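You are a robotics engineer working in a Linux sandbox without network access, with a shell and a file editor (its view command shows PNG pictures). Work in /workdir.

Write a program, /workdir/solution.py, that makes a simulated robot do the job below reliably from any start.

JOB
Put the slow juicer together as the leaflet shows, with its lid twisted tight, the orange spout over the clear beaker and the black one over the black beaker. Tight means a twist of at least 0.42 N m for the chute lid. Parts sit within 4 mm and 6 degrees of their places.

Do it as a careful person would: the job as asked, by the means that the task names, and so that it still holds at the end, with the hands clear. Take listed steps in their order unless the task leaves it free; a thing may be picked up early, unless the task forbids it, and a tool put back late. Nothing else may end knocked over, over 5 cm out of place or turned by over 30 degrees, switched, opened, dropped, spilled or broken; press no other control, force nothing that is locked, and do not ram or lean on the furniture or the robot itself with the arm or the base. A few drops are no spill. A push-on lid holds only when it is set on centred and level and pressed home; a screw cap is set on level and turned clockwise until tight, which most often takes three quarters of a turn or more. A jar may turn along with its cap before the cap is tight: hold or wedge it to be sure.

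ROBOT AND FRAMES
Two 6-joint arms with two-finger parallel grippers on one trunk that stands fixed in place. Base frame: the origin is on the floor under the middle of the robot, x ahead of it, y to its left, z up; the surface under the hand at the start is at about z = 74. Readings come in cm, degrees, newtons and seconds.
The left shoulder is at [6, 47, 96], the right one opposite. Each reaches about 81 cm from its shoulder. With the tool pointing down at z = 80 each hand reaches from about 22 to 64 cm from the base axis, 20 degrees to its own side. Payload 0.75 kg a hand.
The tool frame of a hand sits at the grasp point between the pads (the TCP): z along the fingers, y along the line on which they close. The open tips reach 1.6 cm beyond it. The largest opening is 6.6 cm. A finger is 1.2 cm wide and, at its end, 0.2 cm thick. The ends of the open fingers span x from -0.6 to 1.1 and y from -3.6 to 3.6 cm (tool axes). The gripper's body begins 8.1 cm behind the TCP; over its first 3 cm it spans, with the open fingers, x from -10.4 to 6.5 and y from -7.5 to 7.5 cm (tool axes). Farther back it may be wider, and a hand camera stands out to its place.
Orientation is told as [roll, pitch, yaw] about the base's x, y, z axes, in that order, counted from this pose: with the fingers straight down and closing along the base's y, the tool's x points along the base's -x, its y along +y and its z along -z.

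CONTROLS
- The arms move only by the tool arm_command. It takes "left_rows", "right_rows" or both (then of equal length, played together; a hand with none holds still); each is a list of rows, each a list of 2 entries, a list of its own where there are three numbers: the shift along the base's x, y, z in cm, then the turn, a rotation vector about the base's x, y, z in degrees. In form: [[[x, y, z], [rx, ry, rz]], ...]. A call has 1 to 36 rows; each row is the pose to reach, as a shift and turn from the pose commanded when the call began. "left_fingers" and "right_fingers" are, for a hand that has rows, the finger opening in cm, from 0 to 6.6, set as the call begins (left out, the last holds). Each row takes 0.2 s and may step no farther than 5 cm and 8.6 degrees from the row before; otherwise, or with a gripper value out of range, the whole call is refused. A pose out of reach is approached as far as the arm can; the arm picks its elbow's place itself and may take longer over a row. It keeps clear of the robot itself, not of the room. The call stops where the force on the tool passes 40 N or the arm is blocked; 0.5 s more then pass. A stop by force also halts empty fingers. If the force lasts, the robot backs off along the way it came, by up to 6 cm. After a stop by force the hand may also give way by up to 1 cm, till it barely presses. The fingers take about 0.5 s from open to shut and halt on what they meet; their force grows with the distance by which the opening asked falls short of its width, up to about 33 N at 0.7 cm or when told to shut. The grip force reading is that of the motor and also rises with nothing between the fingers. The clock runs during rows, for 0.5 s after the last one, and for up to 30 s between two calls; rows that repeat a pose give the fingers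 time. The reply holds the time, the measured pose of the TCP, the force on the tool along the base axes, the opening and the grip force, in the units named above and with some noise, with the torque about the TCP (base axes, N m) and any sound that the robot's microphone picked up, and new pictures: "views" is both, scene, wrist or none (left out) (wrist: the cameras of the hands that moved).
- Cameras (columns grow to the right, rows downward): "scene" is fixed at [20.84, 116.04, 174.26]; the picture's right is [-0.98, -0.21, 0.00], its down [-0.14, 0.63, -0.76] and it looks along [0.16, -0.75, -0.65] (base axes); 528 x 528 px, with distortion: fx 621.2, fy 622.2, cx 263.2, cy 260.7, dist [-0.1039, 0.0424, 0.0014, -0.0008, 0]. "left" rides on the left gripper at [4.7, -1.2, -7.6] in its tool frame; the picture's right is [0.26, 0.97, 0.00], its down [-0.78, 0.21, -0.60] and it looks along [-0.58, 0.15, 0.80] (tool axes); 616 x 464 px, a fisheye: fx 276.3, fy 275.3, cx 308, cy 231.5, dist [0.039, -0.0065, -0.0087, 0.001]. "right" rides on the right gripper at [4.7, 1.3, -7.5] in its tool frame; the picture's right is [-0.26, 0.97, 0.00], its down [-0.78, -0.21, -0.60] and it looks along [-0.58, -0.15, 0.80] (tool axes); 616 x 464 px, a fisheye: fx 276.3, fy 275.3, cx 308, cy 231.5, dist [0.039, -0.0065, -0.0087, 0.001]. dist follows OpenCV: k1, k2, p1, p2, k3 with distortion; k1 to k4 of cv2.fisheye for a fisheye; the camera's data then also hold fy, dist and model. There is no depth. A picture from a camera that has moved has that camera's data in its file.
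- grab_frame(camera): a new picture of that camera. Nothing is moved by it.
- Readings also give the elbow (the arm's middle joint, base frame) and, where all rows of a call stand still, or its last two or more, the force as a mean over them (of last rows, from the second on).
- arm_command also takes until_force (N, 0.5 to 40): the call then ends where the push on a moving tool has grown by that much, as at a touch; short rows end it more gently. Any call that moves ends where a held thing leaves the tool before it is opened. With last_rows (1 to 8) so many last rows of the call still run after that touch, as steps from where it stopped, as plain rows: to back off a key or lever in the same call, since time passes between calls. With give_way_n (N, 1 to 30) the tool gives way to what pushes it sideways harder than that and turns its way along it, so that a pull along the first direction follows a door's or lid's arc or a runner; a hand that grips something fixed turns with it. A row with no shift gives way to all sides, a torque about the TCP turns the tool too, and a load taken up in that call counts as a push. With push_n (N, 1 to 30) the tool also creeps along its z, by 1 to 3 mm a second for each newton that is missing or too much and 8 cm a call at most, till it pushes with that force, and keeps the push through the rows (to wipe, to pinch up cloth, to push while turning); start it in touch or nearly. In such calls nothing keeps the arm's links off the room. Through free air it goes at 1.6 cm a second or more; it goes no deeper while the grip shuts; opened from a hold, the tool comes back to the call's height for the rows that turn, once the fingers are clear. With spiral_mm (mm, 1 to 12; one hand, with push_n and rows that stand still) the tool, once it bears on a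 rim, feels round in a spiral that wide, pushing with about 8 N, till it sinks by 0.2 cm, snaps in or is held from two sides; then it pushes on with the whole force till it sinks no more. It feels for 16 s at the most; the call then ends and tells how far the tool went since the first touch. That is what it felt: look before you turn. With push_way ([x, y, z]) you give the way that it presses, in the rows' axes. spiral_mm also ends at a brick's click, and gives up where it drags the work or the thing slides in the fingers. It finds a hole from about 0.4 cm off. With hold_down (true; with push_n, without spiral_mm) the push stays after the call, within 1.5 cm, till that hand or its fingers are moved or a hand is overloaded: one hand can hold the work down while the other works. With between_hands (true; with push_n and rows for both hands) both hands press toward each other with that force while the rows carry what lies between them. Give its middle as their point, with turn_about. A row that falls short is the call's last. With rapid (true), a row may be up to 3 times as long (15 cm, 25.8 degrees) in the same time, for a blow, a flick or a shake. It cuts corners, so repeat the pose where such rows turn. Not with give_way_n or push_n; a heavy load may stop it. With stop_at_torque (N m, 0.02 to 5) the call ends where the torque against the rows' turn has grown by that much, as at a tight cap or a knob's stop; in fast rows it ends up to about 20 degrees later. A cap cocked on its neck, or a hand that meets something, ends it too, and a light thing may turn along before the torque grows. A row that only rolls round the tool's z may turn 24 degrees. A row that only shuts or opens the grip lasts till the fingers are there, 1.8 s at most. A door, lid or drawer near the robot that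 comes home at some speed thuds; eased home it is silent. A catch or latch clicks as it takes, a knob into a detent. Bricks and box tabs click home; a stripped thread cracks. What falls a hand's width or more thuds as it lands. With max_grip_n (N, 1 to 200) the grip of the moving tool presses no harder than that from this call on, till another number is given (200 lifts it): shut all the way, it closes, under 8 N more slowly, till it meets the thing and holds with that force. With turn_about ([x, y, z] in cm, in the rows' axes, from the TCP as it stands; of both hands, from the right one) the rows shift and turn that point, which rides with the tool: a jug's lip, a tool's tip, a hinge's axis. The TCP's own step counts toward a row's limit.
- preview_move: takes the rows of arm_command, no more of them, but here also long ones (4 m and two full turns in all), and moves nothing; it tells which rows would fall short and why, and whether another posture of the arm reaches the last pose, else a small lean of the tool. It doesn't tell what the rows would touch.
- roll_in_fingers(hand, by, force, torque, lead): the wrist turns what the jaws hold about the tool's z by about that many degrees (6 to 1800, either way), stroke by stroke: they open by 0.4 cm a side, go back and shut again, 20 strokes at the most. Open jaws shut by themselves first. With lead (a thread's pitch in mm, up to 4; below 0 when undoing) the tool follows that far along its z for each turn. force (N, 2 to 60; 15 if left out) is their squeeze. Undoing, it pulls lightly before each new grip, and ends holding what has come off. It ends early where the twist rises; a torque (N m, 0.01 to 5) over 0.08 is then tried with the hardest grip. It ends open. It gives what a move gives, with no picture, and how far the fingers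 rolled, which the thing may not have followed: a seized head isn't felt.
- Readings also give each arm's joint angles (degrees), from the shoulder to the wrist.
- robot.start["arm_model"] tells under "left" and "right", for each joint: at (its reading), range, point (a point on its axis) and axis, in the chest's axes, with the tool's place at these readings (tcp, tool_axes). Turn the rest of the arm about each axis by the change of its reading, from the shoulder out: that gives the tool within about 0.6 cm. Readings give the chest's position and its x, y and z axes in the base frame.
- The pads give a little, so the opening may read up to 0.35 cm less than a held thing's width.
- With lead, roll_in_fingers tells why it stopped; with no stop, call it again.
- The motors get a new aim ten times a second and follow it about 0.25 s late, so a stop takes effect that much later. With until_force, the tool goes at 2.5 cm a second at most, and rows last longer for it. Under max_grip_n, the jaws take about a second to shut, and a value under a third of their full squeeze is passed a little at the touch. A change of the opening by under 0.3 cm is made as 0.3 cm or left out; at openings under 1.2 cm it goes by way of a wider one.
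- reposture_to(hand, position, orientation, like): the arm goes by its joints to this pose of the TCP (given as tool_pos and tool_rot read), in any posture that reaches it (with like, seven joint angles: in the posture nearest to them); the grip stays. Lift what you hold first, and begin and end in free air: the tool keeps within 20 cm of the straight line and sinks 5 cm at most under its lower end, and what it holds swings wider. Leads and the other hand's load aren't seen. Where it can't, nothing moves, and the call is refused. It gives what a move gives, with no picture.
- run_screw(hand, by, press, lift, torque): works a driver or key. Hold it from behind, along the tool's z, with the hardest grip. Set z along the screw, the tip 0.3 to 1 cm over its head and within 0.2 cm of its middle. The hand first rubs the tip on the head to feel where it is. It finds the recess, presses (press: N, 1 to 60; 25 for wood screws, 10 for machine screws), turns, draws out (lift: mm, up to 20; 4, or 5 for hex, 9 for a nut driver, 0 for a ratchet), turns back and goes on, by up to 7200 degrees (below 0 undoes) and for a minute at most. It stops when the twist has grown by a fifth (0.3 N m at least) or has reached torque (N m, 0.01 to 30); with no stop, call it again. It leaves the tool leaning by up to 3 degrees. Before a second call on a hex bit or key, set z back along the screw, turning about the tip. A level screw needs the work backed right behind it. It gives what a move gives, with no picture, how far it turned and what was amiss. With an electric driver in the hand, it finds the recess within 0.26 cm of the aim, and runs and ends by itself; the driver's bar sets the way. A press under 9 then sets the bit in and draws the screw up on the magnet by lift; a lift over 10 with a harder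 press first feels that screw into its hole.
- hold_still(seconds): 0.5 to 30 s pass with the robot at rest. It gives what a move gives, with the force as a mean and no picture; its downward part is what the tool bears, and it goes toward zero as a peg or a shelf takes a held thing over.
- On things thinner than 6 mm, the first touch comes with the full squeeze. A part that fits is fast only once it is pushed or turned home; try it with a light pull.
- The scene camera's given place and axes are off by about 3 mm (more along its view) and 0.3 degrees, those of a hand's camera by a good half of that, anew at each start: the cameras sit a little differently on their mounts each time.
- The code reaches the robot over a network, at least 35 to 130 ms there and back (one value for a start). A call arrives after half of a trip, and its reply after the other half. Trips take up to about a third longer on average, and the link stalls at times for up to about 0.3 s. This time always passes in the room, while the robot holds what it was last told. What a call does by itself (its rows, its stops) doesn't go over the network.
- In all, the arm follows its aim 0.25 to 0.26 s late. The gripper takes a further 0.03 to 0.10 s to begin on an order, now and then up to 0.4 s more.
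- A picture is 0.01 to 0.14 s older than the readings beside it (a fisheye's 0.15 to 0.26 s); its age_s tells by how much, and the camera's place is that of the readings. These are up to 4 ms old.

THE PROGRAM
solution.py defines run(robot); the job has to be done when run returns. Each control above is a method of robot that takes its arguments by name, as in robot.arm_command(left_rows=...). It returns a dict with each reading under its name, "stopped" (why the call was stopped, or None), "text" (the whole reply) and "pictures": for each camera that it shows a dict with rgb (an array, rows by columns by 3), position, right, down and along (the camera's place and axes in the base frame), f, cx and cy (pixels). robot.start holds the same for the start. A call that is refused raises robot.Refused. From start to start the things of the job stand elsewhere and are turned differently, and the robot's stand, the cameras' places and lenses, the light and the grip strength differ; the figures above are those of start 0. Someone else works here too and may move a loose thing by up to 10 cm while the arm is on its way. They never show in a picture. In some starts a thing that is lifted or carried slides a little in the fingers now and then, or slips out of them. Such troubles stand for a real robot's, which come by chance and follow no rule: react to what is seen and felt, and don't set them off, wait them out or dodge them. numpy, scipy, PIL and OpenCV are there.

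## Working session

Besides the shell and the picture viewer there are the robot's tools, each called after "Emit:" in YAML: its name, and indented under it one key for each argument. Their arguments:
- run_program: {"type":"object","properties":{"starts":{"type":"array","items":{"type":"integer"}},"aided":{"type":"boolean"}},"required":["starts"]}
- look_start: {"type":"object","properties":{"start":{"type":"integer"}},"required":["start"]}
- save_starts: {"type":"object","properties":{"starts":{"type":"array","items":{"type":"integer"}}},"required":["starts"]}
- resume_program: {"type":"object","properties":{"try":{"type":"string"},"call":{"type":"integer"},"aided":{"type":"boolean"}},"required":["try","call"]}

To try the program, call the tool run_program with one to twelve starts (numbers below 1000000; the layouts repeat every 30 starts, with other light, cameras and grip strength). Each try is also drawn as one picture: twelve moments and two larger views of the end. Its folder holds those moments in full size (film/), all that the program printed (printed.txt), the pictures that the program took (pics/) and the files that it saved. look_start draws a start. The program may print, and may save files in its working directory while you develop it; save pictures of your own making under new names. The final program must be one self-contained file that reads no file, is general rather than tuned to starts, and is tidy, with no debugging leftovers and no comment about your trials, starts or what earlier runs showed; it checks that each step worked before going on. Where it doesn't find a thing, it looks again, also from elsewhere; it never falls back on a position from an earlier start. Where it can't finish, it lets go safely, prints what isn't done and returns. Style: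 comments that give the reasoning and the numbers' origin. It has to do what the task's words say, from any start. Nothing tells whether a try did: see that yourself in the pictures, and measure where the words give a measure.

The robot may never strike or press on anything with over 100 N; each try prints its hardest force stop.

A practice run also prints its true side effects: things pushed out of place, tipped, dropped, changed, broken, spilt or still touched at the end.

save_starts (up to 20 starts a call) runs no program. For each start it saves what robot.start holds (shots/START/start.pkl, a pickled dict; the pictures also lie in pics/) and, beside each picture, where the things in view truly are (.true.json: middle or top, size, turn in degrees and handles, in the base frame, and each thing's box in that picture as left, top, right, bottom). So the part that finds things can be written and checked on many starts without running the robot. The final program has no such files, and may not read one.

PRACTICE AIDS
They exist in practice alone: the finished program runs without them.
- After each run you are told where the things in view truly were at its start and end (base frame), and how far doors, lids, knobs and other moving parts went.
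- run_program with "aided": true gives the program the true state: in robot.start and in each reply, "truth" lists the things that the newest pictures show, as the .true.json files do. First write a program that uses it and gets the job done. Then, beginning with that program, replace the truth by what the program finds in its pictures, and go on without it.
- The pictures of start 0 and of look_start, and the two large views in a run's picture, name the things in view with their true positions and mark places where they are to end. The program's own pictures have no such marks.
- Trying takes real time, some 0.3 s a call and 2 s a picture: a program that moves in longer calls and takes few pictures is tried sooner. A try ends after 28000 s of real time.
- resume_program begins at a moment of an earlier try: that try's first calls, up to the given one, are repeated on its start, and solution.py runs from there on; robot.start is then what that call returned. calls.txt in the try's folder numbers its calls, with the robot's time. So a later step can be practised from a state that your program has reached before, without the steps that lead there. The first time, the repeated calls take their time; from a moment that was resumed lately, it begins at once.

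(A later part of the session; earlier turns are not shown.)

```bash
cd /workdir && cat src/f_plan.py src/g_hand.py
```

```text
# ---------------------------------------------------------------- grips and free space

class Grip:
    """How a part is held, and where it belongs on the base.

    depth: how far under its top the fingers reach
    width: its thickness there; gap: the opening with which the fingers come and go
    tilts: the angles between the fingers and its axis from which the planner chooses
    seat: its place in the base's frame; on: the part that centres it
    wall: the radius of the wall that they pinch; without it they take it across
    entry: how far over its seat it first meets the things around it
    drop: how far over its seat it is let go, where the fingers can't follow it down
    turn: the least turn after which it fits its seat again
    slack: up to this height it counts as down; caught on something, it would stand higher
    """

    def __init__(self, depth, width, gap, tilts, seat=(0, 0, 0), entry=0,
                 on="base", wall=0, drop=0, turn=1, slack=0.5, force=200):
        self.seat, self.depth, self.width, self.gap = pose(seat), depth, width, gap
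        self.tilts, self.entry, self.on, self.wall = tilts, entry, on, wall
        self.drop, self.turn, self.slack, self.force = drop, turn, slack, force

    def holds(self, shape):
        """The tool's poses on the part, for a hand that comes along the part's x."""
        for tilt in self.tilts:
            # The part of a finger below the top is centred on the line of touch. Its end
            # is 0.9 cm wide, and its lower edge rises 11 degrees less than the tool's axis.
            depth = self.depth if self.wall else 0.7 * self.depth
            behind = min(depth * np.tan(np.radians(tilt + 11)), 9 if self.wall else 2.8)
            ahead = 0.9 * np.cos(np.radians(tilt))
            sag = ((behind + ahead) / 2) ** 2 / (2 * self.wall) if self.wall else 0
            axes = tool_axes(0, tilt)
            for side in (-1, 1) if self.wall else (0,):
                corner = [(behind - ahead) / 2, side * (self.wall - sag / 2),
                          shape.height - self.depth]
                yield pose(corner - axes @ [0.8, 0, 1.65], axes)


class ConeGrip(Grip):
    """The funnel's wall slopes at 45 degrees, so the fingers close across it at that angle."""

    def holds(self, shape):
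        for tilt, roll in itertools.product(self.tilts, (-90, 90)):
            axes = tool_axes(0, tilt) @ about_z(roll)
            rim = np.array([-self.wall, 0, shape.height - 0.1])
            yield pose(rim + axes @ [-0.25, 0, self.depth - 1.65], axes)


class BodyGrip(Grip):
    """Across a lying part, with the pads' middle on its axis. The wrist can't roll all round,
    so from 90 degrees on the hand is the other way up."""

    def holds(self, shape):
        for tilt in self.tilts:
            axes = tool_axes(0, tilt) @ about_z(180 * (tilt >= 90))
            yield pose(UP * (shape.height - self.depth) - axes @ [0.35, 0, 0.6], axes)


class FootGrip(Grip):
    """On a part that stands on its head."""

    def holds(self, shape):
        return [shape.upended @ hold for hold in super().holds(shape)]


STEEP = (10, 20, 30, 38, 45, 51, 56)
SIDEWAYS = (50, 58, 64, 69, 90, 110)
# In the leaflet's order. Heights: the tray's seats at 1.0, the chamber's floor 0.3 over the
# deck and its rim 7.5, the lid's chute 5.7 over that rim.
GRIPS = {
    "pulp beaker": Grip(2.5, 5.8, OPEN, STEEP[1:], (-SEAT, 0, 1.2), entry=0.6, slack=0.3),
    "juice beaker": Grip(2.5, 5.8, OPEN, STEEP[1:], (SEAT, 0, 1.2), entry=0.6, slack=0.3),
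    "seal": Grip(0.75, 3.0, 4.8, STEEP[:5], UP * DECK, entry=4.0, force=5),
    "chamber": Grip(2.0, 0.3, 2.4, STEEP, UP * DECK, entry=4.0, wall=4.85, turn=360),
    "cage": Grip(0.95, 0.4, 2.0, STEEP, UP * (DECK + 0.4), entry=7.3, on="chamber", wall=4.32,
                 drop=1.9),
    "strainer": Grip(0.95, 0.3, 2.0, STEEP, UP * (DECK + 0.4), entry=7.3, wall=3.83, drop=1.4),
    "auger": Grip(1.3, 1.5, 3.4, STEEP, UP * (DECK + 0.95), entry=6.7, turn=60, slack=0.8),
    "lid": Grip(4.9, 4.8, OPEN, STEEP, UP * (DECK + 7.0), entry=1.2, on="chamber", slack=0.3),
    "funnel": ConeGrip(1.7, 0.3, 2.0, [45], UP * (DECK + 12.0), entry=1.7, on="lid", wall=4.4),
    "pusher": Grip(1.7, 2.7, 4.4, STEEP, UP * (DECK + 8.75), entry=6.8, on="lid"),
}
# A fallen part is first put right on the table. The strainer, on its head, is pinched between
# the hole in its floor and its outside; lying, it is taken by its rim as usual.
LYING = {"pulp beaker": BodyGrip(2.6, 5.8, OPEN, SIDEWAYS),
         "juice beaker": BodyGrip(2.6, 5.8, OPEN, SIDEWAYS),
         "auger": BodyGrip(4.9, 5.3, OPEN, SIDEWAYS),
         "pusher": BodyGrip(4.2, 3.8, 5.6, SIDEWAYS)}
UPENDED = {"strainer": FootGrip(0.7, 1.7, 3.0, STEEP[2:6], wall=2.6)}
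BACK = 7.0  # the hand looks at a part from this far back along the fingers


def backed(tool, distance):
    return shifted(tool, -distance * tool[:3, 2])


def matched(place, hold, planned, turn):
    """The tool's pose at a hold on a part, turned about the part's axis, by a multiple of a
    turn, as near as it goes to a planned pose."""
    spin = wrap(heading((inverse(place) @ planned)[:, 1]) - heading(hold[:, 1]))
    return place @ pose(axes=about_z(turn * round(spin / turn))) @ hold


class Space:
    """What one hand, with what it holds, has to keep clear of. All is told in balls (hand)
    and upright cylinders (things)."""

    def __init__(self, world, arm, opening, held=None, absent=(), touch=()):
        """held: a shape and its pose in the tool's frame; touch: things that the finger tips
        and the held part may come to; they may then also come close to the table."""
        self.world, self.arm = world, arm
        levels = np.array([1.7, 0, -1.6, -3.3, -4.4, -5.5, -7])
        fingers = np.hstack([finger_sections(opening, side, levels) for side in (-1, 1)])
        near = fingers[:2].reshape(-1, 3)
        if held:
            near = np.r_[near, apply(held[1], held[0].skin)]
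        # The gripper's rail, its two cameras and its body, within the given outer measures.
        body = [(x, y, -8.4, 1.4) for x in (-1.3, 1.3) for y in np.linspace(-6.3, 6.3, 7)]
        body += [(5.0, 1.2 * arm.sign, -8.8, 2.0), (-8.0, 0, -11.5, 3.0), (-4.5, 0, -12, 3.0),
                 (0, 0, -13, 4.2), (0, 0, -17, 4.2), (0, 0, -21, 4.2)]
        points = np.r_[near, fingers[2:].reshape(-1, 3)]
        self.balls = np.r_[np.c_[points, np.zeros(len(points))], body]
        self.radii = np.r_[self.balls[:, 3], [4.0] * 4]
        self.near = (np.arange(len(self.radii)) < len(near)) & bool(touch)
        columns = [(*column, thing in touch) for thing in world.known()
                   if thing.holder not in world.arms and thing not in absent
                   for column in world.columns(thing)]
        self.columns = np.array(columns or [(0, 0, 0, 0, 0)])
        self.spared = self.near[:, None] & (self.columns[:, 4] > 0)
        self.from_leaflet = inverse(world.leaflet)

    def clearance(self, q):
        """The least distance at these joint readings; below 0 something would touch."""
        elbow, wrist, axes = self.arm.links(q + self.world.mean[self.world.joints[self.arm]])
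        points = np.r_[self.balls[:, :3] @ axes.T + wrist + HAND * axes[:, 2],
                       np.linspace(wrist, elbow, 5)[1:]]
        x, y, z = points.T
        cx, cy, top, radius, _ = self.columns.T
        things = np.maximum(np.hypot(x[:, None] - cx, y[:, None] - cy) - radius, z[:, None] - top)
        platform = np.maximum(x - 18, z - 85)  # the one that the robot stands on
        # The leaflet with its stand is a wedge, taken larger by the 1.5 cm that it may be off.
        behind, aside, up = apply(self.from_leaflet, points).T
        leaflet = np.max([0.45 * up - 0.89 * (behind + 1.5), up - 27.5, abs(aside) - 22.5], axis=0)
        apart = np.min([np.where(self.spared, 99, things).min(1), platform, leaflet,
                        np.where(self.near, 15, 1) * (z - TABLE)], axis=0)
        return (apart - self.radii).min()

    def cost(self, tools):
        """How awkward it is to pass through these poses; infinite where it can't be done."""
        postures = [self.world.joints_for(self.arm, tool) for tool in tools]
        room = min(self.arm.room(q) for q in postures)
        if room < 0:
            return np.inf
        clearance = min(self.clearance(q) for q in postures)
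        if clearance < 0.3:
            return np.inf
        return (max(0, 3 - room / 5) ** 2 + 2 * max(0, 2.0 - clearance) ** 2
                + (((postures[0][3:] - [0, 65, 0]) / [60, 45, 150]) ** 2).sum())

    def route(self, start, goal):
        """Postures from one to another, a row apart, over whatever is between them."""
        def raised(q, up, back):
            tool = self.arm.forward(q)
            way = unit((tool[:3, 3] - self.arm.shoulder) * [1, 1, 0])
            return self.arm.backward(shifted(tool, up * UP - back * way))

        margin = min(2.5, self.clearance(start) - 0.2, self.clearance(goal) - 0.2)
        high = [self.arm.forward(q)[2, 3] for q in (start, goal)]
        best = (-np.inf, None)
        for over, back in itertools.product((None, 0, 4, 8, 13, 19, 26), (0, 6, -6, 14)):
            ways = [start, goal]
            if over is not None:
                ways[1:1] = [raised(q, max(high) + over - z, back) for q, z in zip(ways, high)]
            if (over is None and back) or any(self.arm.room(q) < -2 for q in ways[1:-1]):
                continue
            path = self.arm.paced(ways)
            least = min(self.clearance(q) for q in path)
            if least >= margin:
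                return path
            best = max(best, (least, path), key=lambda pair: pair[0])
        if best[0] < min(margin, 0.5):
            raise Trouble("no free way for the %s hand" % self.arm.side)
        return best[1]


class Leg:
    """One carry: an arm takes a thing with the tool at `hold` on it and sets it down at a
    `spot` on the table or, without one, on its seat; `taking` and `setting` are the tool's
    planned poses."""

    def __init__(self, cost, arm=None, hold=None, taking=None, setting=None, spot=None):
        self.cost, self.arm, self.hold, self.spot = cost, arm, hold, spot
        self.taking, self.setting = taking, setting


class Planner:
    """Chooses the arm, the hold and the directions from which the hand comes to take a part
    and to set it down; a round part may arrive turned any way."""

    TURNS = [pose(axes=about_z(angle)) for angle in range(0, 360, 10)]

    def __init__(self, world):
        self.world, self.base = world, world.things["base"]

    def seat(self, thing):
        grip = GRIPS[thing.name]
        base, on = self.world.frame(self.base), self.world.things[grip.on]
        off = apply(inverse(base) @ self.world.frame(on), 2 * on.shape.middle)
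        return base @ shifted(grip.seat, off * [1, 1, 0])

    @staticmethod
    def grip(thing, place):
        special = LYING if lies(place) else UPENDED if lean(place) > 90 else GRIPS
        return special.get(thing.name, GRIPS[thing.name])

    def space(self, arm, thing, grip, seated):
        """The room for the fingers about a thing; on the stack they work close to the rest."""
        touch = [thing]
        if seated and "beaker" not in thing.name:
            touch += [t for t in self.world.known() if self.base in (t, t.holder)
                      and "beaker" not in t.name]
        return Space(self.world, arm, grip.gap, absent=[thing], touch=touch)

    def holds(self, thing, grip):
        return [(arm, grip, hold) for arm in self.world.arms for hold in grip.holds(thing.shape)]

    def as_held(self, thing):
        """The one hold of a thing that is in a hand already, and the costs of taking it so."""
        hold = inverse(self.world.frame(thing)) @ self.world.frame(thing.holder)
        costs = np.where(np.arange(len(self.TURNS)), np.inf, 0)
        return [(thing.holder, thing.grip, hold)], costs[None]

    def costs(self, thing, holds, place, seated):
        """The cost of each hold at a place, for each turn of the hand about the part's axis."""
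        grip = holds[0][1]
        lift = UP * (grip.entry - grip.drop + 1.5 if seated else 3.0)
        spaces = {arm: self.space(arm, thing, grip, seated) for arm in self.world.arms}
        costs = np.array([[spaces[arm].cost([tool, backed(tool, BACK), shifted(tool, lift)])
                           for tool in (place @ spin @ hold for spin in self.TURNS)]
                          for arm, _, hold in holds])
        if seated and thing.shape.bead:  # the auger may have to be turned 30 degrees either way
            costs += np.mean([np.roll(np.minimum(costs, 40), k, 1) for k in range(-3, 4)], 0)
        # From a tilt of 30 degrees both the part and its place show best.
        return costs + [[((60 - abs(lean(hold) - 90)) / 25) ** 2] for *_, hold in holds]

    def join(self, thing, holds, place, first, goal, second, spot=None):
        """The best leg from a place to a goal, given the costs at both; it may cost infinity."""
        total = first[:, :, None] + second[:, None, :]
        if thing.shape.keys:
            total = np.where(np.eye(len(self.TURNS)), total, np.inf)
        k, i, j = np.unravel_index(total.argmin(), total.shape)
        arm, _, hold = holds[k]
        return Leg(total[k, i, j], arm, self.TURNS[i] @ hold, place @ self.TURNS[i] @ hold,
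                   goal @ self.TURNS[j] @ hold, spot)

    def free_spots(self, thing):
        """Bare places on the table with room for a thing, the roomiest and handiest first."""
        bare = self.world.bare | (self.world.apart(thing, GRID) < 1)
        room = 0.6 * distance_transform_edt(np.pad(bare, 1))[1:-1, 1:-1]
        for other in self.world.known():
            if other is not thing:
                room = np.minimum(room, self.world.apart(other, GRID))
        far = np.max([np.linalg.norm(GRID - arm.shoulder, axis=2) for arm in self.world.arms], 0)
        spare = room - thing.shape.reach
        worth = np.minimum(spare, 6) - 0.25 * far
        worth[(spare < 1.5) | (GRID[..., 0] < 26)] = -np.inf
        while np.isfinite(worth.max()):
            spot = GRID[np.unravel_index(worth.argmax(), worth.shape)]
            worth[np.linalg.norm(GRID - spot, axis=2) < 6] = -np.inf
            yield pose(spot)

    def stopovers(self, thing, holds, taking):
        """Legs to places on the table, each with the cost of going on from there to the seat."""
        place, grip = self.world.frame(thing), GRIPS[thing.name]
        fresh, seat = self.holds(thing, grip), shifted(self.seat(thing), UP * grip.drop)
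        last = self.costs(thing, fresh, seat, True)
        for spot in itertools.islice(self.free_spots(thing), 8):
            coming, leaving = (self.costs(thing, h, spot, False) for h in (holds, fresh))
            for k in range(0, len(self.TURNS), 2) if thing.shape.keys else (0,):
                turned = spot @ self.TURNS[k]
                yield (self.join(thing, holds, place, taking, turned, np.roll(coming, -k, 1), turned),
                       self.join(thing, fresh, turned, np.roll(leaving, -k, 1), seat, last).cost)

    def layovers(self, thing, holds, taking):
        """Legs that lay a fallen thing down, each with the cost of taking it up from there."""
        place, shape = self.world.frame(thing), thing.shape
        for spot in itertools.islice(self.free_spots(thing), 3):
            for angle in range(0, 360, 45):
                lying = spot @ shape.resting(about_z(angle) @ about_y(shape.slants[-1]))
                coming = self.costs(thing, holds, lying, False)
                raising = [h for h in self.holds(thing, self.grip(thing, lying)) if lean(h[2]) > 95]
                yield (self.join(thing, holds, place, taking, lying, coming, lying),
                       self.costs(thing, raising, lying, False).min())

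    def next_leg(self, thing):
        """Straight to its seat if a hand can; else to a place on the table from which one can.
        A fallen thing that no hand can stand up is first laid another way."""
        place, usual = self.world.frame(thing), GRIPS[thing.name]
        if thing.holder in self.world.arms:
            holds, taking = self.as_held(thing)
        else:
            thing.grip = self.grip(thing, place)
            holds = self.holds(thing, thing.grip)
            taking = self.costs(thing, holds, place, thing.holder is self.base)
        best, least = None, np.inf
        if thing.grip is usual:
            seat = shifted(self.seat(thing), UP * usual.drop)
            best = self.join(thing, holds, place, taking, seat, self.costs(thing, holds, seat, True))
            least = best.cost - 10  # a second carry is worth avoiding
        for legs in (self.stopovers, self.layovers)[:1 + thing.fell * bool(thing.shape.slants)]:
            if least < (6 if legs == self.stopovers else np.inf):
                break
            for leg, further in legs(thing, holds, taking):
                if leg.cost + further < least:
                    best, least = leg, leg.cost + further
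                if least < 6:
                    break
        return best if least < np.inf else None

    def way_out(self, thing):
        """A leg on which the thing in a hand is set down on the table."""
        holds, _ = self.as_held(thing)
        for spot in self.free_spots(thing):
            setting = self.costs(thing, holds, spot, False)
            if setting.min() < 12:
                spot = spot @ self.TURNS[setting.argmin()]
                return Leg(0, thing.holder, setting=spot @ holds[0][2], spot=spot)
        raise Trouble("there is no room for the %s" % thing.name)

    def stroke(self, lid):
        """A leg that turns the seated lid clockwise, as far as goes well, and by how much."""
        place, holds = pose(self.world.frame(lid)[:3, 3]), self.holds(lid, GRIPS[lid.name])
        costs = self.costs(lid, holds, place, True)
        arcs = np.array([np.max([np.roll(costs, k, 1) for k in range(n + 1)], 0) - 1.2 * n
                         for n in range(2, 9)])
        n, k, i = np.unravel_index(arcs.argmin(), arcs.shape)
        if not np.isfinite(arcs[n, k, i]):
            raise Trouble("no hand can turn the lid")
        arm, lid.grip, hold = holds[k]
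        return Leg(arcs[n, k, i], arm, hold, place @ self.TURNS[i] @ hold), 10 * (n + 2)


# ---------------------------------------------------------------- moving and looking

class Hand:
    """An arm in terms of true poses, as the filter knows them."""

    def __init__(self, arm, world):
        self.arm, self.world = arm, world

    @property
    def tool(self):
        return self.world.frame(self.arm)

    @property
    def held(self):
        return next((t for t in self.world.known() if t.holder is self.arm), None)

    def in_hand(self):
        return inverse(self.tool) @ self.world.frame(self.held)

    def space(self, **exceptions):
        held = self.held and (self.held.shape, self.in_hand())
        return Space(self.world, self.arm, self.arm.width if held else OPEN, held, **exceptions)

    def posture(self, tool):
        q = self.world.joints_for(self.arm, tool)
        if self.arm.room(q) < -9:
            raise Trouble("the %s hand can't reach there" % self.arm.side)
        return q

    def play(self, path, **options):
        reason = self.arm.follow(path, **options)
        if reason:
            raise Trouble("the %s hand did not get there: %s" % (self.arm.side, reason))

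    def travel(self, tool, **options):
        """Goes to a pose through free space."""
        self.play(self.space().route(self.arm.q, self.posture(tool)), **options)

    def line(self, tool, pace=1.5):
        """Postures along a straight line, so many cm apart, the last step shorter."""
        start = self.tool
        step = step_of(inverse(start) @ tool)
        rows = int(max(np.linalg.norm(step[:3]) / pace, np.linalg.norm(step[3:]) / 4)) + 1
        shares = np.r_[np.arange(1, rows + 1) / (rows + 0.3), 1] if rows > 1 else [1]
        return [self.posture(start @ nudge(share * step)) for share in shares]

    def straight(self, tool, pace=1.5, **options):
        self.play(self.line(tool, pace), **options)

    def miss(self, tool, point):
        """From where a point of the tool is to where it would be at this pose."""
        return apply(tool, point) - apply(self.tool, point)

    def step(self, tool, point, **options):
        self.play([self.arm.short_step(self.posture(tool), point)], lead=0.85, **options)

    def settle(self, tool, within, point=(0, 0, 1)):
        """Friction leaves the hand a mm or three off; small steps take up the rest."""
        for _ in range(5):
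            if np.linalg.norm(self.miss(tool, point) * [1, 1, 0.5]) < within:
                break
            self.step(tool, point, touching=True)

    def fingers(self, opening, **options):
        self.arm.follow([self.arm.q], fingers=opening, **options)

    def look(self, focus=None):
        """Whether a thing, or the one in the hand, was seen. A picture is up to 0.26 s old,
        so the hand first stands still for longer."""
        self.arm.wait(0.5)
        picture = self.arm.robot.grab_frame(camera=self.arm.side)["pictures"][self.arm.side]
        self.view, focus = View(picture, self.arm), focus or self.held
        if self.held:
            self.world.shake(self.held, [0.1, 0.1, 0.1, 1.5, 1.5, 1.5])
        return focus in self.world.read(self.view, focus)

    def sight(self, tool, thing):
        """How well a thing would show from a pose: its edges in sight, the nearer the better."""
        now, self.arm.q = self.arm.q, self.posture(tool)
        place = inverse(self.world.camera(self.arm)) @ self.world.frame(thing)
        others = self.world.in_the_way(self.arm, thing, place)
        self.arm.q = now
        edges = self.view.in_sight(thing.shape, place, others)[0]
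        return np.sqrt(len(edges)) / np.linalg.norm(place[:3, 3])

    def vantage(self, tool, thing):
        """The pose near a given one from which a thing shows best, past what the hand holds."""
        ahead, space = unit(tool[:3, 2] * [1, 1, 0]), self.space()
        shifts = [aside * np.cross(UP, ahead) - back * ahead + up * UP for aside, back, up
                  in itertools.product((-10, -6, -3, 0, 3, 6, 10), (0, 3, 7), (0, 4))]
        worth = [self.sight(shifted(tool, shift), thing) * (1 - 0.025 * np.linalg.norm(shift))
                 if space.cost([shifted(tool, shift)]) < 12 else 0 for shift in shifts]
        return shifted(tool, shifts[np.argmax(worth)]) if max(worth) else tool

    def park(self):
        out = -self.arm.sign
        if np.linalg.norm(self.tool[:3, 3] - [30, out * 50, 108]) > 5:
            self.travel(pose([30, out * 50, 108], tool_axes(0, 0)))
```

```bash
cd /workdir && cat src/a_geom.py src/b_arm.py src/dbg.py; cat fin.py replay.py raw.py sm.sh
```

```text
"""Puts the slow juicer together as its leaflet shows.

Units are cm, degrees and newtons; poses are 4 x 4 matrices in the base frame.
"""
import contextlib
import itertools

import cv2
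import numpy as np
from scipy.ndimage import distance_transform_edt, maximum_filter
from scipy.spatial.transform import Rotation


# ---------------------------------------------------------------- geometry

UP = np.array([0.0, 0.0, 1.0])
TOOL_DOWN = np.diag([-1.0, 1.0, -1.0])  # the tool's axes at roll = pitch = yaw = 0


def turn(vector):
    """Matrix of a rotation vector."""
    return cv2.Rodrigues(np.radians(np.asarray(vector, float)))[0]


def turn_of(matrix):
    """Rotation vector of a matrix."""
    return Rotation.from_matrix(matrix[:3, :3]).as_rotvec(degrees=True)


def about_y(angle):
    c, s = np.cos(np.radians(angle)), np.sin(np.radians(angle))
    return np.array([[c, 0, s], [0, 1, 0], [-s, 0, c]])


def about_z(angle):
    c, s = np.cos(np.radians(angle)), np.sin(np.radians(angle))
    return np.array([[c, -s, 0], [s, c, 0], [0, 0, 1]])


def pose(position=(0, 0, 0), axes=None):
    result = np.eye(4)
    result[:3, 3] = position
    if axes is not None:
        result[:3, :3] = axes
    return result


def inverse(t):
    return pose(-t[:3, :3].T @ t[:3, 3], t[:3, :3].T)


def nudge(step):
    """Pose of a small step: three shifts, then a rotation vector."""
    return pose(step[:3], turn(step[3:]))


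def step_of(t):
    return np.r_[t[:3, 3], turn_of(t)]


def shifted(t, shift):
    return pose(t[:3, 3] + shift, t[:3, :3])


def apply(t, points):
    return np.asarray(points, float) @ t[:3, :3].T + t[:3, 3]


def unit(v):
    return v / (np.linalg.norm(v, axis=-1, keepdims=True) + 1e-12)


def heading(v):
    return np.degrees(np.arctan2(v[1], v[0]))


def toward(angle):
    return about_z(angle)[:, 0]


def wrap(angle):
    return (angle + 180) % 360 - 180


def lean(t):
    """Angle between a pose's z axis and the vertical."""
    return np.degrees(np.arccos(np.clip(t[2, 2], -1, 1)))


def doubt(deviations, place, pivot):
    """Covariance, in a pose's own frame, of shifts and turns along the room's axes; the turns
    are about a pivot in that frame."""
    root = np.kron(np.eye(2), place[:3, :3].T) * deviations
    root[:3] += np.radians(np.cross(pivot, root[3:].T)).T
    return root @ root.T


def tool_axes(azimuth, tilt):
    """Fingers tilted from straight down towards an azimuth, closing along a level line."""
    return about_z(azimuth) @ about_y(-tilt) @ TOOL_DOWN


class Trouble(Exception):
    """A step did not work; the message says which."""


# ---------------------------------------------------------------- the arms

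# Links as robot.start["arm_model"] gives them with all joints at zero.
UPPER_ARM = np.array([5.95, 0.0, 30.0])
FOREARM = 30.0
HAND = 20.0
JOINTS = [0, 1, 3, 4, 5, 6]  # the third of the seven readings is a fixed joint
STIFFNESS = np.array([1.4, 3.5, 3.5, 1.2, 1.4, 0.5])  # N m a degree, from the force readings
MATTERS = np.array([0.07, 0.07, 0.25, 0.7, 0.7, 1.2])  # errors of a pose that weigh alike
OPEN = 6.6


class Arm:
    """One arm in terms of its readings: kinematics, and rows that allow for friction."""

    def __init__(self, robot, side):
        self.robot, self.side = robot, side
        self.sign = -1 if side == "left" else 1  # the arms' roll joints are mirrored
        model = robot.start["arm_model"][side]
        self.shoulder = np.add(model["point"][1], robot.start["chest position"])
        self.limits = np.array(model["range"])[JOINTS]
        # By how much the command leads the joints: to cross their play, and to press.
        self.lag, self.strain = np.zeros(6), np.zeros(6)
        self.read(robot.start)
        picture = robot.start["pictures"][side]
        self.mount = inverse(self.forward(self.q)) @ camera_pose(picture)

    def read(self, reply):
        """Takes the joints from the tool's pose, which is read more finely than they are."""
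        axes = Rotation.from_euler("xyz", reply[self.side + "_tool_rot"], degrees=True)
        tool = pose(reply[self.side + "_tool_pos"], axes.as_matrix() @ TOOL_DOWN)
        coarse = np.array(reply[self.side + "_joint angles"])[JOINTS]
        fine = self.backward(tool)
        self.q = fine if fine is not None and np.abs(fine - coarse).max() < 2 else coarse
        self.width = reply[self.side + "_width"]
        self.squeeze = reply[self.side + "_finger_force"]
        self.force = np.array(reply[self.side + "_wrist_force"])
        self.torque = np.array(reply[self.side + "_torque"])

    def links(self, q):
        """Elbow, wrist and the tool's axes."""
        swing = about_z(self.sign * q[0])
        elbow = self.shoulder + swing @ about_y(q[1]) @ UPPER_ARM
        fore = swing @ about_y(q[1] + q[2])
        axes = fore @ about_z(self.sign * q[3]) @ about_y(q[4]) @ about_z(self.sign * q[5])
        return elbow, elbow + FOREARM * fore[:, 2], axes

    def forward(self, q):
        _, wrist, axes = self.links(q)
        return pose(wrist + HAND * axes[:, 2], axes)

    def backward(self, tool):
        """Joints for a pose, elbow up and wrist bent down as at the start; None if too far."""
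        wrist = tool[:3, 3] - HAND * tool[:3, 2] - self.shoulder
        upper, reach = np.linalg.norm(UPPER_ARM), np.linalg.norm(wrist)
        if not 5 < reach < upper + FOREARM:
            return None
        crank = np.degrees(np.arctan2(UPPER_ARM[0], UPPER_ARM[2]))
        bend = np.degrees(np.arccos((reach**2 - upper**2 - FOREARM**2) / (2 * upper * FOREARM)))
        rise = np.degrees(np.arccos((reach**2 + upper**2 - FOREARM**2) / (2 * upper * reach)))
        pitch = np.degrees(np.arctan2(np.hypot(wrist[0], wrist[1]), wrist[2])) - rise - crank
        m = (about_z(heading(wrist)) @ about_y(pitch + bend + crank)).T @ tool[:3, :3]
        return np.array([self.sign * heading(wrist), pitch, bend + crank,
                         self.sign * heading(m[:2, 2]), lean(m),
                         self.sign * heading([-m[2, 0], m[2, 1]])])

    def room(self, q):
        """Degrees left to the nearest limit. The arm is stretched at an elbow of 11, and
        the wrist's two rolls fall into one line at a bend of 0: both count as limits."""
        if q is None:
            return -90.0
        return min((q - self.limits[:, 0]).min() - 3, (self.limits[:, 1] - q).min() - 3,
                   q[2] - 30, 160 - q[2], q[4] - 10, 125 - abs(q[3]))

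    @staticmethod
    def levers(q):
        """Level lever arms (m) with which the arm's weight loads its three pitch joints."""
        a = np.radians(q)
        upper = 0.0595 * np.cos(a[1]) + 0.3 * np.sin(a[1])
        fore = 0.3 * np.sin(a[1] + a[2])
        hand = 0.2 * (np.sin(a[1] + a[2]) * np.cos(a[4])
                      + np.cos(a[1] + a[2]) * np.sin(a[4]) * np.cos(a[3]))
        return np.array([0, upper + 0.6 * fore + 0.25 * hand, fore + 0.4 * hand, 0, hand, 0])

    def sticking(self, q):
        """A joint stands still until its command leads it by this much: half the play that
        shows in the readings when it reverses, which grows with its load."""
        return abs(self.levers(q)) * [0, 1.5, 1.0, 0, 0, 0] + [0.25, 0.25, 0.14, 0.18, 0.11, 0.25]

    def command(self, q, lag):
        """The command that holds the joints at q: they sag by some degrees per m of lever."""
        return q + lag - self.levers(q) * [0, 3.7, 2.1, 0, 1.2, 0]

    def paced(self, postures):
        """Rows through postures: well within a row's limits, and gentle at both ends."""
        fine = np.vstack([np.linspace(a, b, 12, endpoint=False)
                          for a, b in zip(postures, postures[1:])] + [postures[-1]])
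        tools = [self.forward(q) for q in fine]
        steps = np.array([step_of(inverse(a) @ b) for a, b in zip(tools, tools[1:])])
        rows = np.r_[0, np.cumsum(np.max([np.linalg.norm(steps[:, :3], axis=1) / 3.3,
                                          np.linalg.norm(steps[:, 3:], axis=1) / 6.5,
                                          np.abs(np.diff(fine, axis=0)).max(1) / 8], axis=0))]
        pace = np.r_[0.4, np.ones(int(rows[-1])), 0.6, 0.25]
        marks = np.cumsum(pace) / pace.sum() * rows[-1]
        return list(np.array([np.interp(marks, rows, joint) for joint in fine.T]).T)

    def short_step(self, goal, point):
        """Joints that bring a point of the tool to where it is at the goal's joints. A joint
        that has to cross its play lands badly, so others stand in for it where they can."""
        def at(q):
            tool = self.forward(q)
            return np.r_[apply(tool, point), turn_of(tool[:3, :3] @ end[:3, :3].T)] / MATTERS

        end = self.forward(goal)
        want = at(goal) - at(self.q)
        rates = np.transpose([at(goal + small) - at(goal) for small in 0.1 * np.eye(6)]) / 0.1
        best, play = (np.inf, goal), self.sticking(goal)
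        for used in itertools.product((0, 1), repeat=6):
            moves = rates * used
            step = np.linalg.solve(moves.T @ moves + 0.05 * np.eye(6), moves.T @ want)
            doubt = (0.25 * abs(np.sign(step) * play - self.lag)
                     + 0.15 * np.minimum(abs(step), 0.6))
            error = ((moves @ step - want) ** 2).sum() + ((moves * doubt) ** 2).sum()
            best = min(best, (error, self.q + step), key=lambda pair: pair[0])
        return best[1]

    def give(self, q, press):
        """The lead of the commands with which the tool presses straight down with a force."""
        sink = [self.forward(q)[2, 3] - self.forward(q + small)[2, 3] for small in 0.1 * np.eye(6)]
        return press * np.degrees(sink) / 10 / STIFFNESS

    def commands(self, path, lead, press):
        """Commanded poses along a path of joints, the present one first, and the leads at its
        end. Each joint's command leads it across its play; the strain changes by at most 1.5
        degrees a row. A row that this makes too long is divided."""
        poses = [self.forward(self.command(self.q, self.lag + self.strain))]
        lag, strain, before = self.lag, self.strain, self.q
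        for count, q in enumerate(itertools.chain(path, itertools.repeat(path[-1]))):
            change = self.give(q, press) - strain
            if count >= len(path) and abs(change).max() < 0.01:
                return poses, lag, strain
            strain = strain + change / max(abs(change).max() / 1.5, 1)
            aim = np.sign(q - before) * self.sticking(q)
            lag = lag + (aim - lag) * lead * np.minimum(np.abs(q - before) / 0.03, 1)
            step = step_of(inverse(poses[-1]) @ self.forward(self.command(q, lag + strain)))
            rows = int(max(np.linalg.norm(step[:3]) / 4.8, np.linalg.norm(step[3:]) / 8.3)) + 1
            poses += [poses[-1] @ nudge(step * (k + 1) / rows) for k in range(rows)]
            before = q

    def follow(self, path, fingers=None, lead=1.0, press=0, touching=False, **options):
        """Plays a path of joints, a row each. Gives the reason if it was stopped."""
        was, restarted = self.q, False
        poses, lag, strain = self.commands(path, lead, press)
        if fingers is not None:
            options[self.side + "_fingers"] = float(fingers)
        for first in range(0, len(poses) - 1, 36):
            begin, *ends = poses[first:first + 37]
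            options[self.side + "_rows"] = [
                [(end - begin)[:3, 3].tolist(), turn_of(end @ inverse(begin)).tolist()]
                for end in ends]
            try:
                reply = self.robot.arm_command(**options)
            except self.robot.Refused as refusal:
                return str(refusal)
            self.read(reply)
            if reply["stopped"] or any("out of reach" in key for key in reply):
                # The robot then takes the measured pose for its command.
                self.lag, self.strain, restarted = np.zeros(6), np.zeros(6), True
            if reply["stopped"]:
                return reply["stopped"]
        if restarted:
            return "it fell short" if abs(path[-1] - self.q).max() > 10 else None
        # A joint that moved is near the end of its play, whatever the model says; one that
        # stayed behind has taken up that much more of it.
        leading, play = lag + path[-1] - self.q, self.sticking(self.q)
        moved = (((self.q - was) * np.sign(lag) > 0.15)
                 | (abs(path[-1] - self.q) < 0.5 * np.ptp(path, axis=0)))
        self.lag = np.clip(np.where(moved, 0.7 * np.sign(lag) * play + 0.3 * leading, leading),
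                           -play - 0.3, play + 0.3)
        # Up to 4 mm beyond that is the model's error, which the next step takes up. More is a
        # touch: the next step must not add to it, or the push would grow and grow.
        beyond = self.forward(self.q + leading - self.lag) - self.forward(self.q)
        touched = press or (touching and np.linalg.norm(beyond[:3, 3]) > 0.4)
        self.strain = strain + (leading - self.lag if touched else 0)
        return None

    def wait(self, seconds):
        self.read(self.robot.hold_still(seconds=seconds))


# ================= development hooks
import pickle, traceback
np.set_printoptions(precision=2, suppress=True, linewidth=200, floatmode='fixed')
TN={'juice beaker':'juice beaker','pulp beaker':'pulp beaker','seal':'shaft seal','chamber':'juicing chamber','cage':'wiper cage','strainer':'strainer cone','auger':'auger','funnel':'feed funnel','pusher':'food pusher','lid':'chute lid','base':'slow juicer base'}
class Spy:
    def __init__(s, robot):
        s.r=robot; s.start=robot.start; s.Refused=robot.Refused; s.n=0; s.truth={t['name']:t for t in robot.start.get('truth',[])}; s.now={}; s.t=0
    def __getattr__(s, name):
        def call(**kw):
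            rep=getattr(s.r,name)(**kw); s.n+=1; s.t=rep.get('t',s.t); s.last=rep
            if rep.get('stopped'): print('  [%d] STOPPED'%s.n, rep['stopped'])
            for k in rep:
                if 'reach' in k or 'sound' in k or 'hear' in k: print('  [%d] NOTE'%s.n,k,rep[k])
            if name=='grab_frame':
                s.picture=rep['pictures'][kw['camera']]; s.now={t['name']:t for t in rep.get('truth',[])}; s.truth.update(s.now)
            return rep
        return call
def freeze(world):
    name=lambda h: None if h is None else getattr(h,'side',None) or h.name
    return dict(mean=world.mean.copy(),cover=world.cover.copy(),bare=np.packbits(world.bare),q={a.side:(a.q.copy(),a.width,a.lag.copy(),a.mount,world.last[a]) for a in world.arms},things={n:(name(t.holder),t.local) for n,t in world.things.items()},trust={n:t.trust for n,t in world.things.items()},fell=[n for n,t in world.things.items() if t.fell])
def thaw(world,st):
    arms={a.side:a for a in world.arms}; world.mean=st['mean'].copy(); world.cover=st['cover'].copy(); world.bare=np.unpackbits(st['bare'])[:world.bare.size].reshape(world.bare.shape)>0
    for s,(q,w,lag,mount,last) in st['q'].items(): a=arms[s]; a.q,a.width,a.lag,a.mount=q,w,lag,mount; world.last[a]=last
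    for n,(h,l) in st['things'].items(): world.things[n].holder=arms.get(h) or world.things.get(h); world.things[n].local=l; world.things[n].fell=n in st.get('fell',()); world.things[n].trust=st.get('trust',{}).get(n,.9*(l is not None))
def true_foot(spy,n):
    t=spy.truth.get(TN[n]); return None if t is None else np.array(t['centre'])
FOCUS=[None]
_read=World.read
def read(self,view,focus=None):
    spy=view.arm.robot; st=freeze(self); fits=_read(self,view,focus)
    if isinstance(spy,Spy) and spy.n:
        pickle.dump(dict(state=st,side=view.arm.side,picture=spy.picture,truth=spy.now,asked=focus and focus.name,focus=FOCUS[0]),open('look%03d.pkl'%spy.n,'wb'))
        out='  [%d] t%.0f look %s:'%(spy.n,spy.t,view.arm.side[0])+' '.join('%s%.0f/%.0f'%(t.name[:4],100*f.share,100*f.sharp) for t,f in fits.items() if t.holder is not None or t.name in('base',FOCUS[0]))
        th=self.things.get(FOCUS[0]); b=self.things['base']
        if th is not None and th.local is not None and b.local is not None:
            mid=lambda t:apply(self.frame(t),UP*t.shape.height/2)
            rel=mid(th)-mid(b); out+=' | rel %s lean %.1f'%(rel+UP*6.75,lean(self.frame(th)))
            if TN[th.name] in spy.now and TN['base'] in spy.truth:
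                t=spy.now[TN[th.name]]; out+=' err %s truelean %s'%(rel-(np.array(t['centre'])-true_foot(spy,'base')),t['tilt'])
                if not th.shape.round: out+=' yaw %.1f/%s'%(heading(self.frame(th)[:,0]),t['yaw'])
            if th.holder is view.arm: out+=' w%.2f'%view.arm.width
            if FOCUS[0]=='lid' and 'juicing chamber' in spy.now: c=spy.now['juicing chamber']; out+=' | cham %s y%s t%s est y%.1f lid %s y%s'%(c['centre'],c['yaw'],c['tilt'],heading(self.frame(self.things['chamber'])[:,0]),spy.truth['chute lid']['centre'],spy.truth['chute lid']['yaw'])
        print(out)
    return fits
World.read=read
_next=Planner.next_leg
def next_leg(self,thing):
    leg=_next(self,thing); FOCUS[0]=thing.name
    if leg is None: print('== no leg for',thing.name,self.world.frame(thing)[:3,2:].T); return None
    t0,t1=leg.taking,leg.setting
    print('== [%d] %s: %s tilt %d az %d>%d cost %.1f %s'%(leg.arm.robot.n,thing.name,leg.arm.side,round(180-lean(leg.hold)),heading(t0[:,2]),heading(t1[:,2]),leg.cost,'' if leg.spot is None else '%s lean %.0f'%(leg.spot[:2,3],lean(leg.spot))))
    pickle.dump(dict(freeze(self.world),truth=leg.arm.robot.truth),open('state%03d.pkl'%leg.arm.robot.n,'wb'))
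    return leg
Planner.next_leg=next_leg

MOVES=[]
_follow=Arm.follow
def follow(self,path,fingers=None,lead=1.0,**kw):
    q0,l0,s0=self.q.copy(),self.lag.copy(),self.strain.copy(); r=_follow(self,path,fingers,lead,**kw)
    pickle.dump(dict(n=self.robot.n,side=self.side,q0=q0,lag0=l0,strain0=s0,path=np.array(path),lead=lead,lag1=self.lag.copy(),strain1=self.strain.copy(),q=self.q.copy(),force=self.force,torque=self.torque,width=self.width,grip=self.squeeze,stopped=r,short=False,kw=kw),open('moves.pkl','ab'))
    if kw.get('press'): print('    [%d] press %.0f az %.1f z %.2f F %s T %s w%.2f'%(self.robot.n,kw['press'],heading(self.forward(self.q)[:,2]),self.forward(self.q)[2,3],self.force,self.torque,self.width))
    return r
Arm.follow=follow
def resumed(robot,run,call):
    spy=Spy(robot); now=robot.start; spy.start=pickle.load(open('/workdir/shots/0/start.pkl','rb')); job=Job(spy); spy.n=call
    st=pickle.load(open('/workdir/runs/%s/state%03d.pkl'%(run,call),'rb')); thaw(job.world,st); spy.truth=st.get('truth',{})
    job.active=min(job.hands.values(),key=lambda h:abs(h.tool[1,3]))
    return job

_lower=Job.lower
def lower(self,leg,lowest,aside):
    hand=self.active; log=[]; step=hand.step
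    def spy(tool,foot,**kw): step(tool,foot,**kw); m=hand.miss(tool,foot); log.append('%.1f(%.0f,%.0f,%.0f|%.0f)'%(self.height(leg),*(10*m),hand.arm.force[2]))
    hand.step=spy
    try: _lower(self,leg,lowest,aside)
    finally: del hand.step; print('   [%d] down'%hand.arm.robot.n,aside,' '.join(log),'F',hand.arm.force)
Job.lower=lower
_seated=Job.seated
def seated(self,thing):
    ok=_seated(self,thing); off=self.offset(thing); m=UP*thing.shape.height/2; t=self.active.arm.robot.truth.get(TN[thing.name],{})
    print('   %s %s off %s lean %.1f yaw %.1f | true %s tilt %s yaw %s'%('SEATED' if ok else 'NOT SEATED',thing.name,apply(off,m)-m,lean(off),heading(off[:,0]),t.get('centre'),t.get('tilt'),t.get('yaw'))); return ok
Job.seated=seated
_stroke=Planner.stroke
def stroke(self,lid):
    leg,arc=_stroke(self,lid); print('== [%d] stroke %s tilt %d az %d arc %d cost %.1f'%(leg.arm.robot.n,leg.arm.side,round(180-lean(leg.taking)),heading(leg.taking[:,2]),arc,leg.cost))
    pickle.dump(dict(freeze(self.world),truth=leg.arm.robot.truth),open('state%03d.pkl'%leg.arm.robot.n,'wb')); return leg,arc
Planner.stroke=stroke

_wind=Job.wind_in
def wind_in(self,leg,aside):
    h=self.height(leg); _wind(self,leg,aside); print('   [%d] wind %.1f > %.1f'%(self.active.arm.robot.n,h,self.height(leg)))
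Job.wind_in=wind_in
import sys
_run=run
def run(robot):
    out=sys.stdout; sys.stdout=open('log.txt','w',buffering=1); spy=Spy(robot)
    try: _run(spy)
    except Exception: traceback.print_exc(file=sys.stdout)
    print('END calls %d t %.0f'%(spy.n,spy.t)); sys.stdout=out
    L=open('log.txt').read().split('\n'); print('\n'.join(l[:90] for l in L[-2:]))
import glob,re,sys,pickle,numpy as np
S={}
for d in sum((sorted(glob.glob('runs/%s_*'%r)) for r in sys.argv[1:]),[]):
    T={}
    for f in sorted(glob.glob(d+'/look*.pkl')): T.update(pickle.load(open(f,'rb'))['truth'])
    b=T.get('slow juicer base'); 
    if not b or 'Stopped' in open(d+'/log.txt').read(): continue
    for n,t in T.items():
        if 'post' in n or 'leaflet' in n or 'base' in n: continue
        c=np.array(t['centre'])-b['centre']
        if 'beaker' in n: c[1]=abs(c[1])-9.15
        S.setdefault(n,[]).append((np.hypot(*c[:2]),t['centre'][2],t['tilt'],t['yaw']-b['yaw'],d[5:]))
for n,v in S.items():
    a=np.array([x[:4] for x in v]); print('%-16s n%d xy mean %.2f max %.2f (%s) z %.1f..%.1f tilt max %d'%(n,len(a),a[:,0].mean(),a[:,0].max(),v[a[:,0].argmax()][4],a[:,1].min(),a[:,1].max(),a[:,2].max()),'xy>.3: %d'%(a[:,0]>.3).sum())
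    if n=='auger': print(sorted(((a[:,3]+30)%60-30).astype(int).tolist()))
    if 'chamber' in n: print(sorted(a[:,3].astype(int).tolist()))
from dev import *
import lib
_src=open('src/dbg.py').read(); exec(_src[_src.index('def freeze'):_src.index('def true_foot')])
_st=pickle.load(open('shots/0/start.pkl','rb'))
def load(f):
    L=pickle.load(open(f,'rb')); arms=[Arm(Fake(_st),s) for s in('left','right')]; W=World(arms); thaw(W,L['state'])
    a=arms[L['side']=='right']; v=View(L['picture'],a); return L,W,a,v
def show(f,names=None,crop=True,size=390,S=2):
    L,W,a,v=load(f); ms=[]; lab=f[-7:-4]
    orig=W.match; seen={}
    def match(view,th,*k,**kw): seen[th]=orig(view,th,*k,**kw); return seen[th]
    W.match=match; fits=W.read(v,W.things.get(L.get('asked',L['focus'])))
    for th,m in seen.items():
        if (names and th.name in names) or (not names and (th.name==L['focus'] or (not crop and m.count>10))):
            m=fits.get(th,m); ms.append(m); lab+=' %s%.0f/%.0f%s'%(th.name[:4],100*m.share,100*m.sharp,'' if th in fits else '!')
    im=draw(v,ms,S=S,crop=crop,pad=25)
    if not crop: im=im.crop((40*S,130*S,576*S,464*S))
    return fit_size(im,size),lab
if __name__=='__main__':
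    d=glob.glob('runs/%s*'%sys.argv[1])[0]; out=[]
    for a in sys.argv[2:]:
        n=int(a.rstrip('f')); out.append(show('%s/look%03d.pkl'%(d,n),crop=not a.endswith('f'),size=520 if any(x.endswith('f') for x in sys.argv[2:]) else 380))
    mont([o[0] for o in out],'v/a.png',3 if out[0][0].width>400 else 4,1,labels=[o[1] for o in out])
import sys,pickle,glob
from dev import *
out=[];lab=[]
for a in sys.argv[2:]:
    s,n=a.split(':'); L=pickle.load(open('runs/%s_start%s/look%03d.pkl'%(sys.argv[1],s,int(n)),'rb')); im=Image.fromarray(np.asarray(L['picture']['rgb'],np.uint8)); out.append(im.crop((90,60,530,464))); lab.append(a)
mont(out,'v/a.png',3,1,labels=lab)
#!/bin/bash
# short summary of runs: sm.sh 016
for d in runs/$1*; do echo "## ${d##*_} $(tail -1 $d/log.txt)"; grep -E "Trying|NOT SEATED|STOP|NOTE|Not done|Error|Traceback|cost .* \[|down \([-0-9]+\.|wind [0-9.]+ > ([1-9]|0.[5-9])" $d/log.txt | grep -v "hand was stopped" | sed 's/; the commanded pose.*//' | cut -c1-${2:-130} | head -${3:-14}; grep press\  $d/log.txt | grep "w4" | tail -7 | sed -E 's/.*T \[ *[-0-9.]+ +[-0-9.]+ +([-0-9.]+)\].*/\1/' | tr '\n' ' '; echo; done
```

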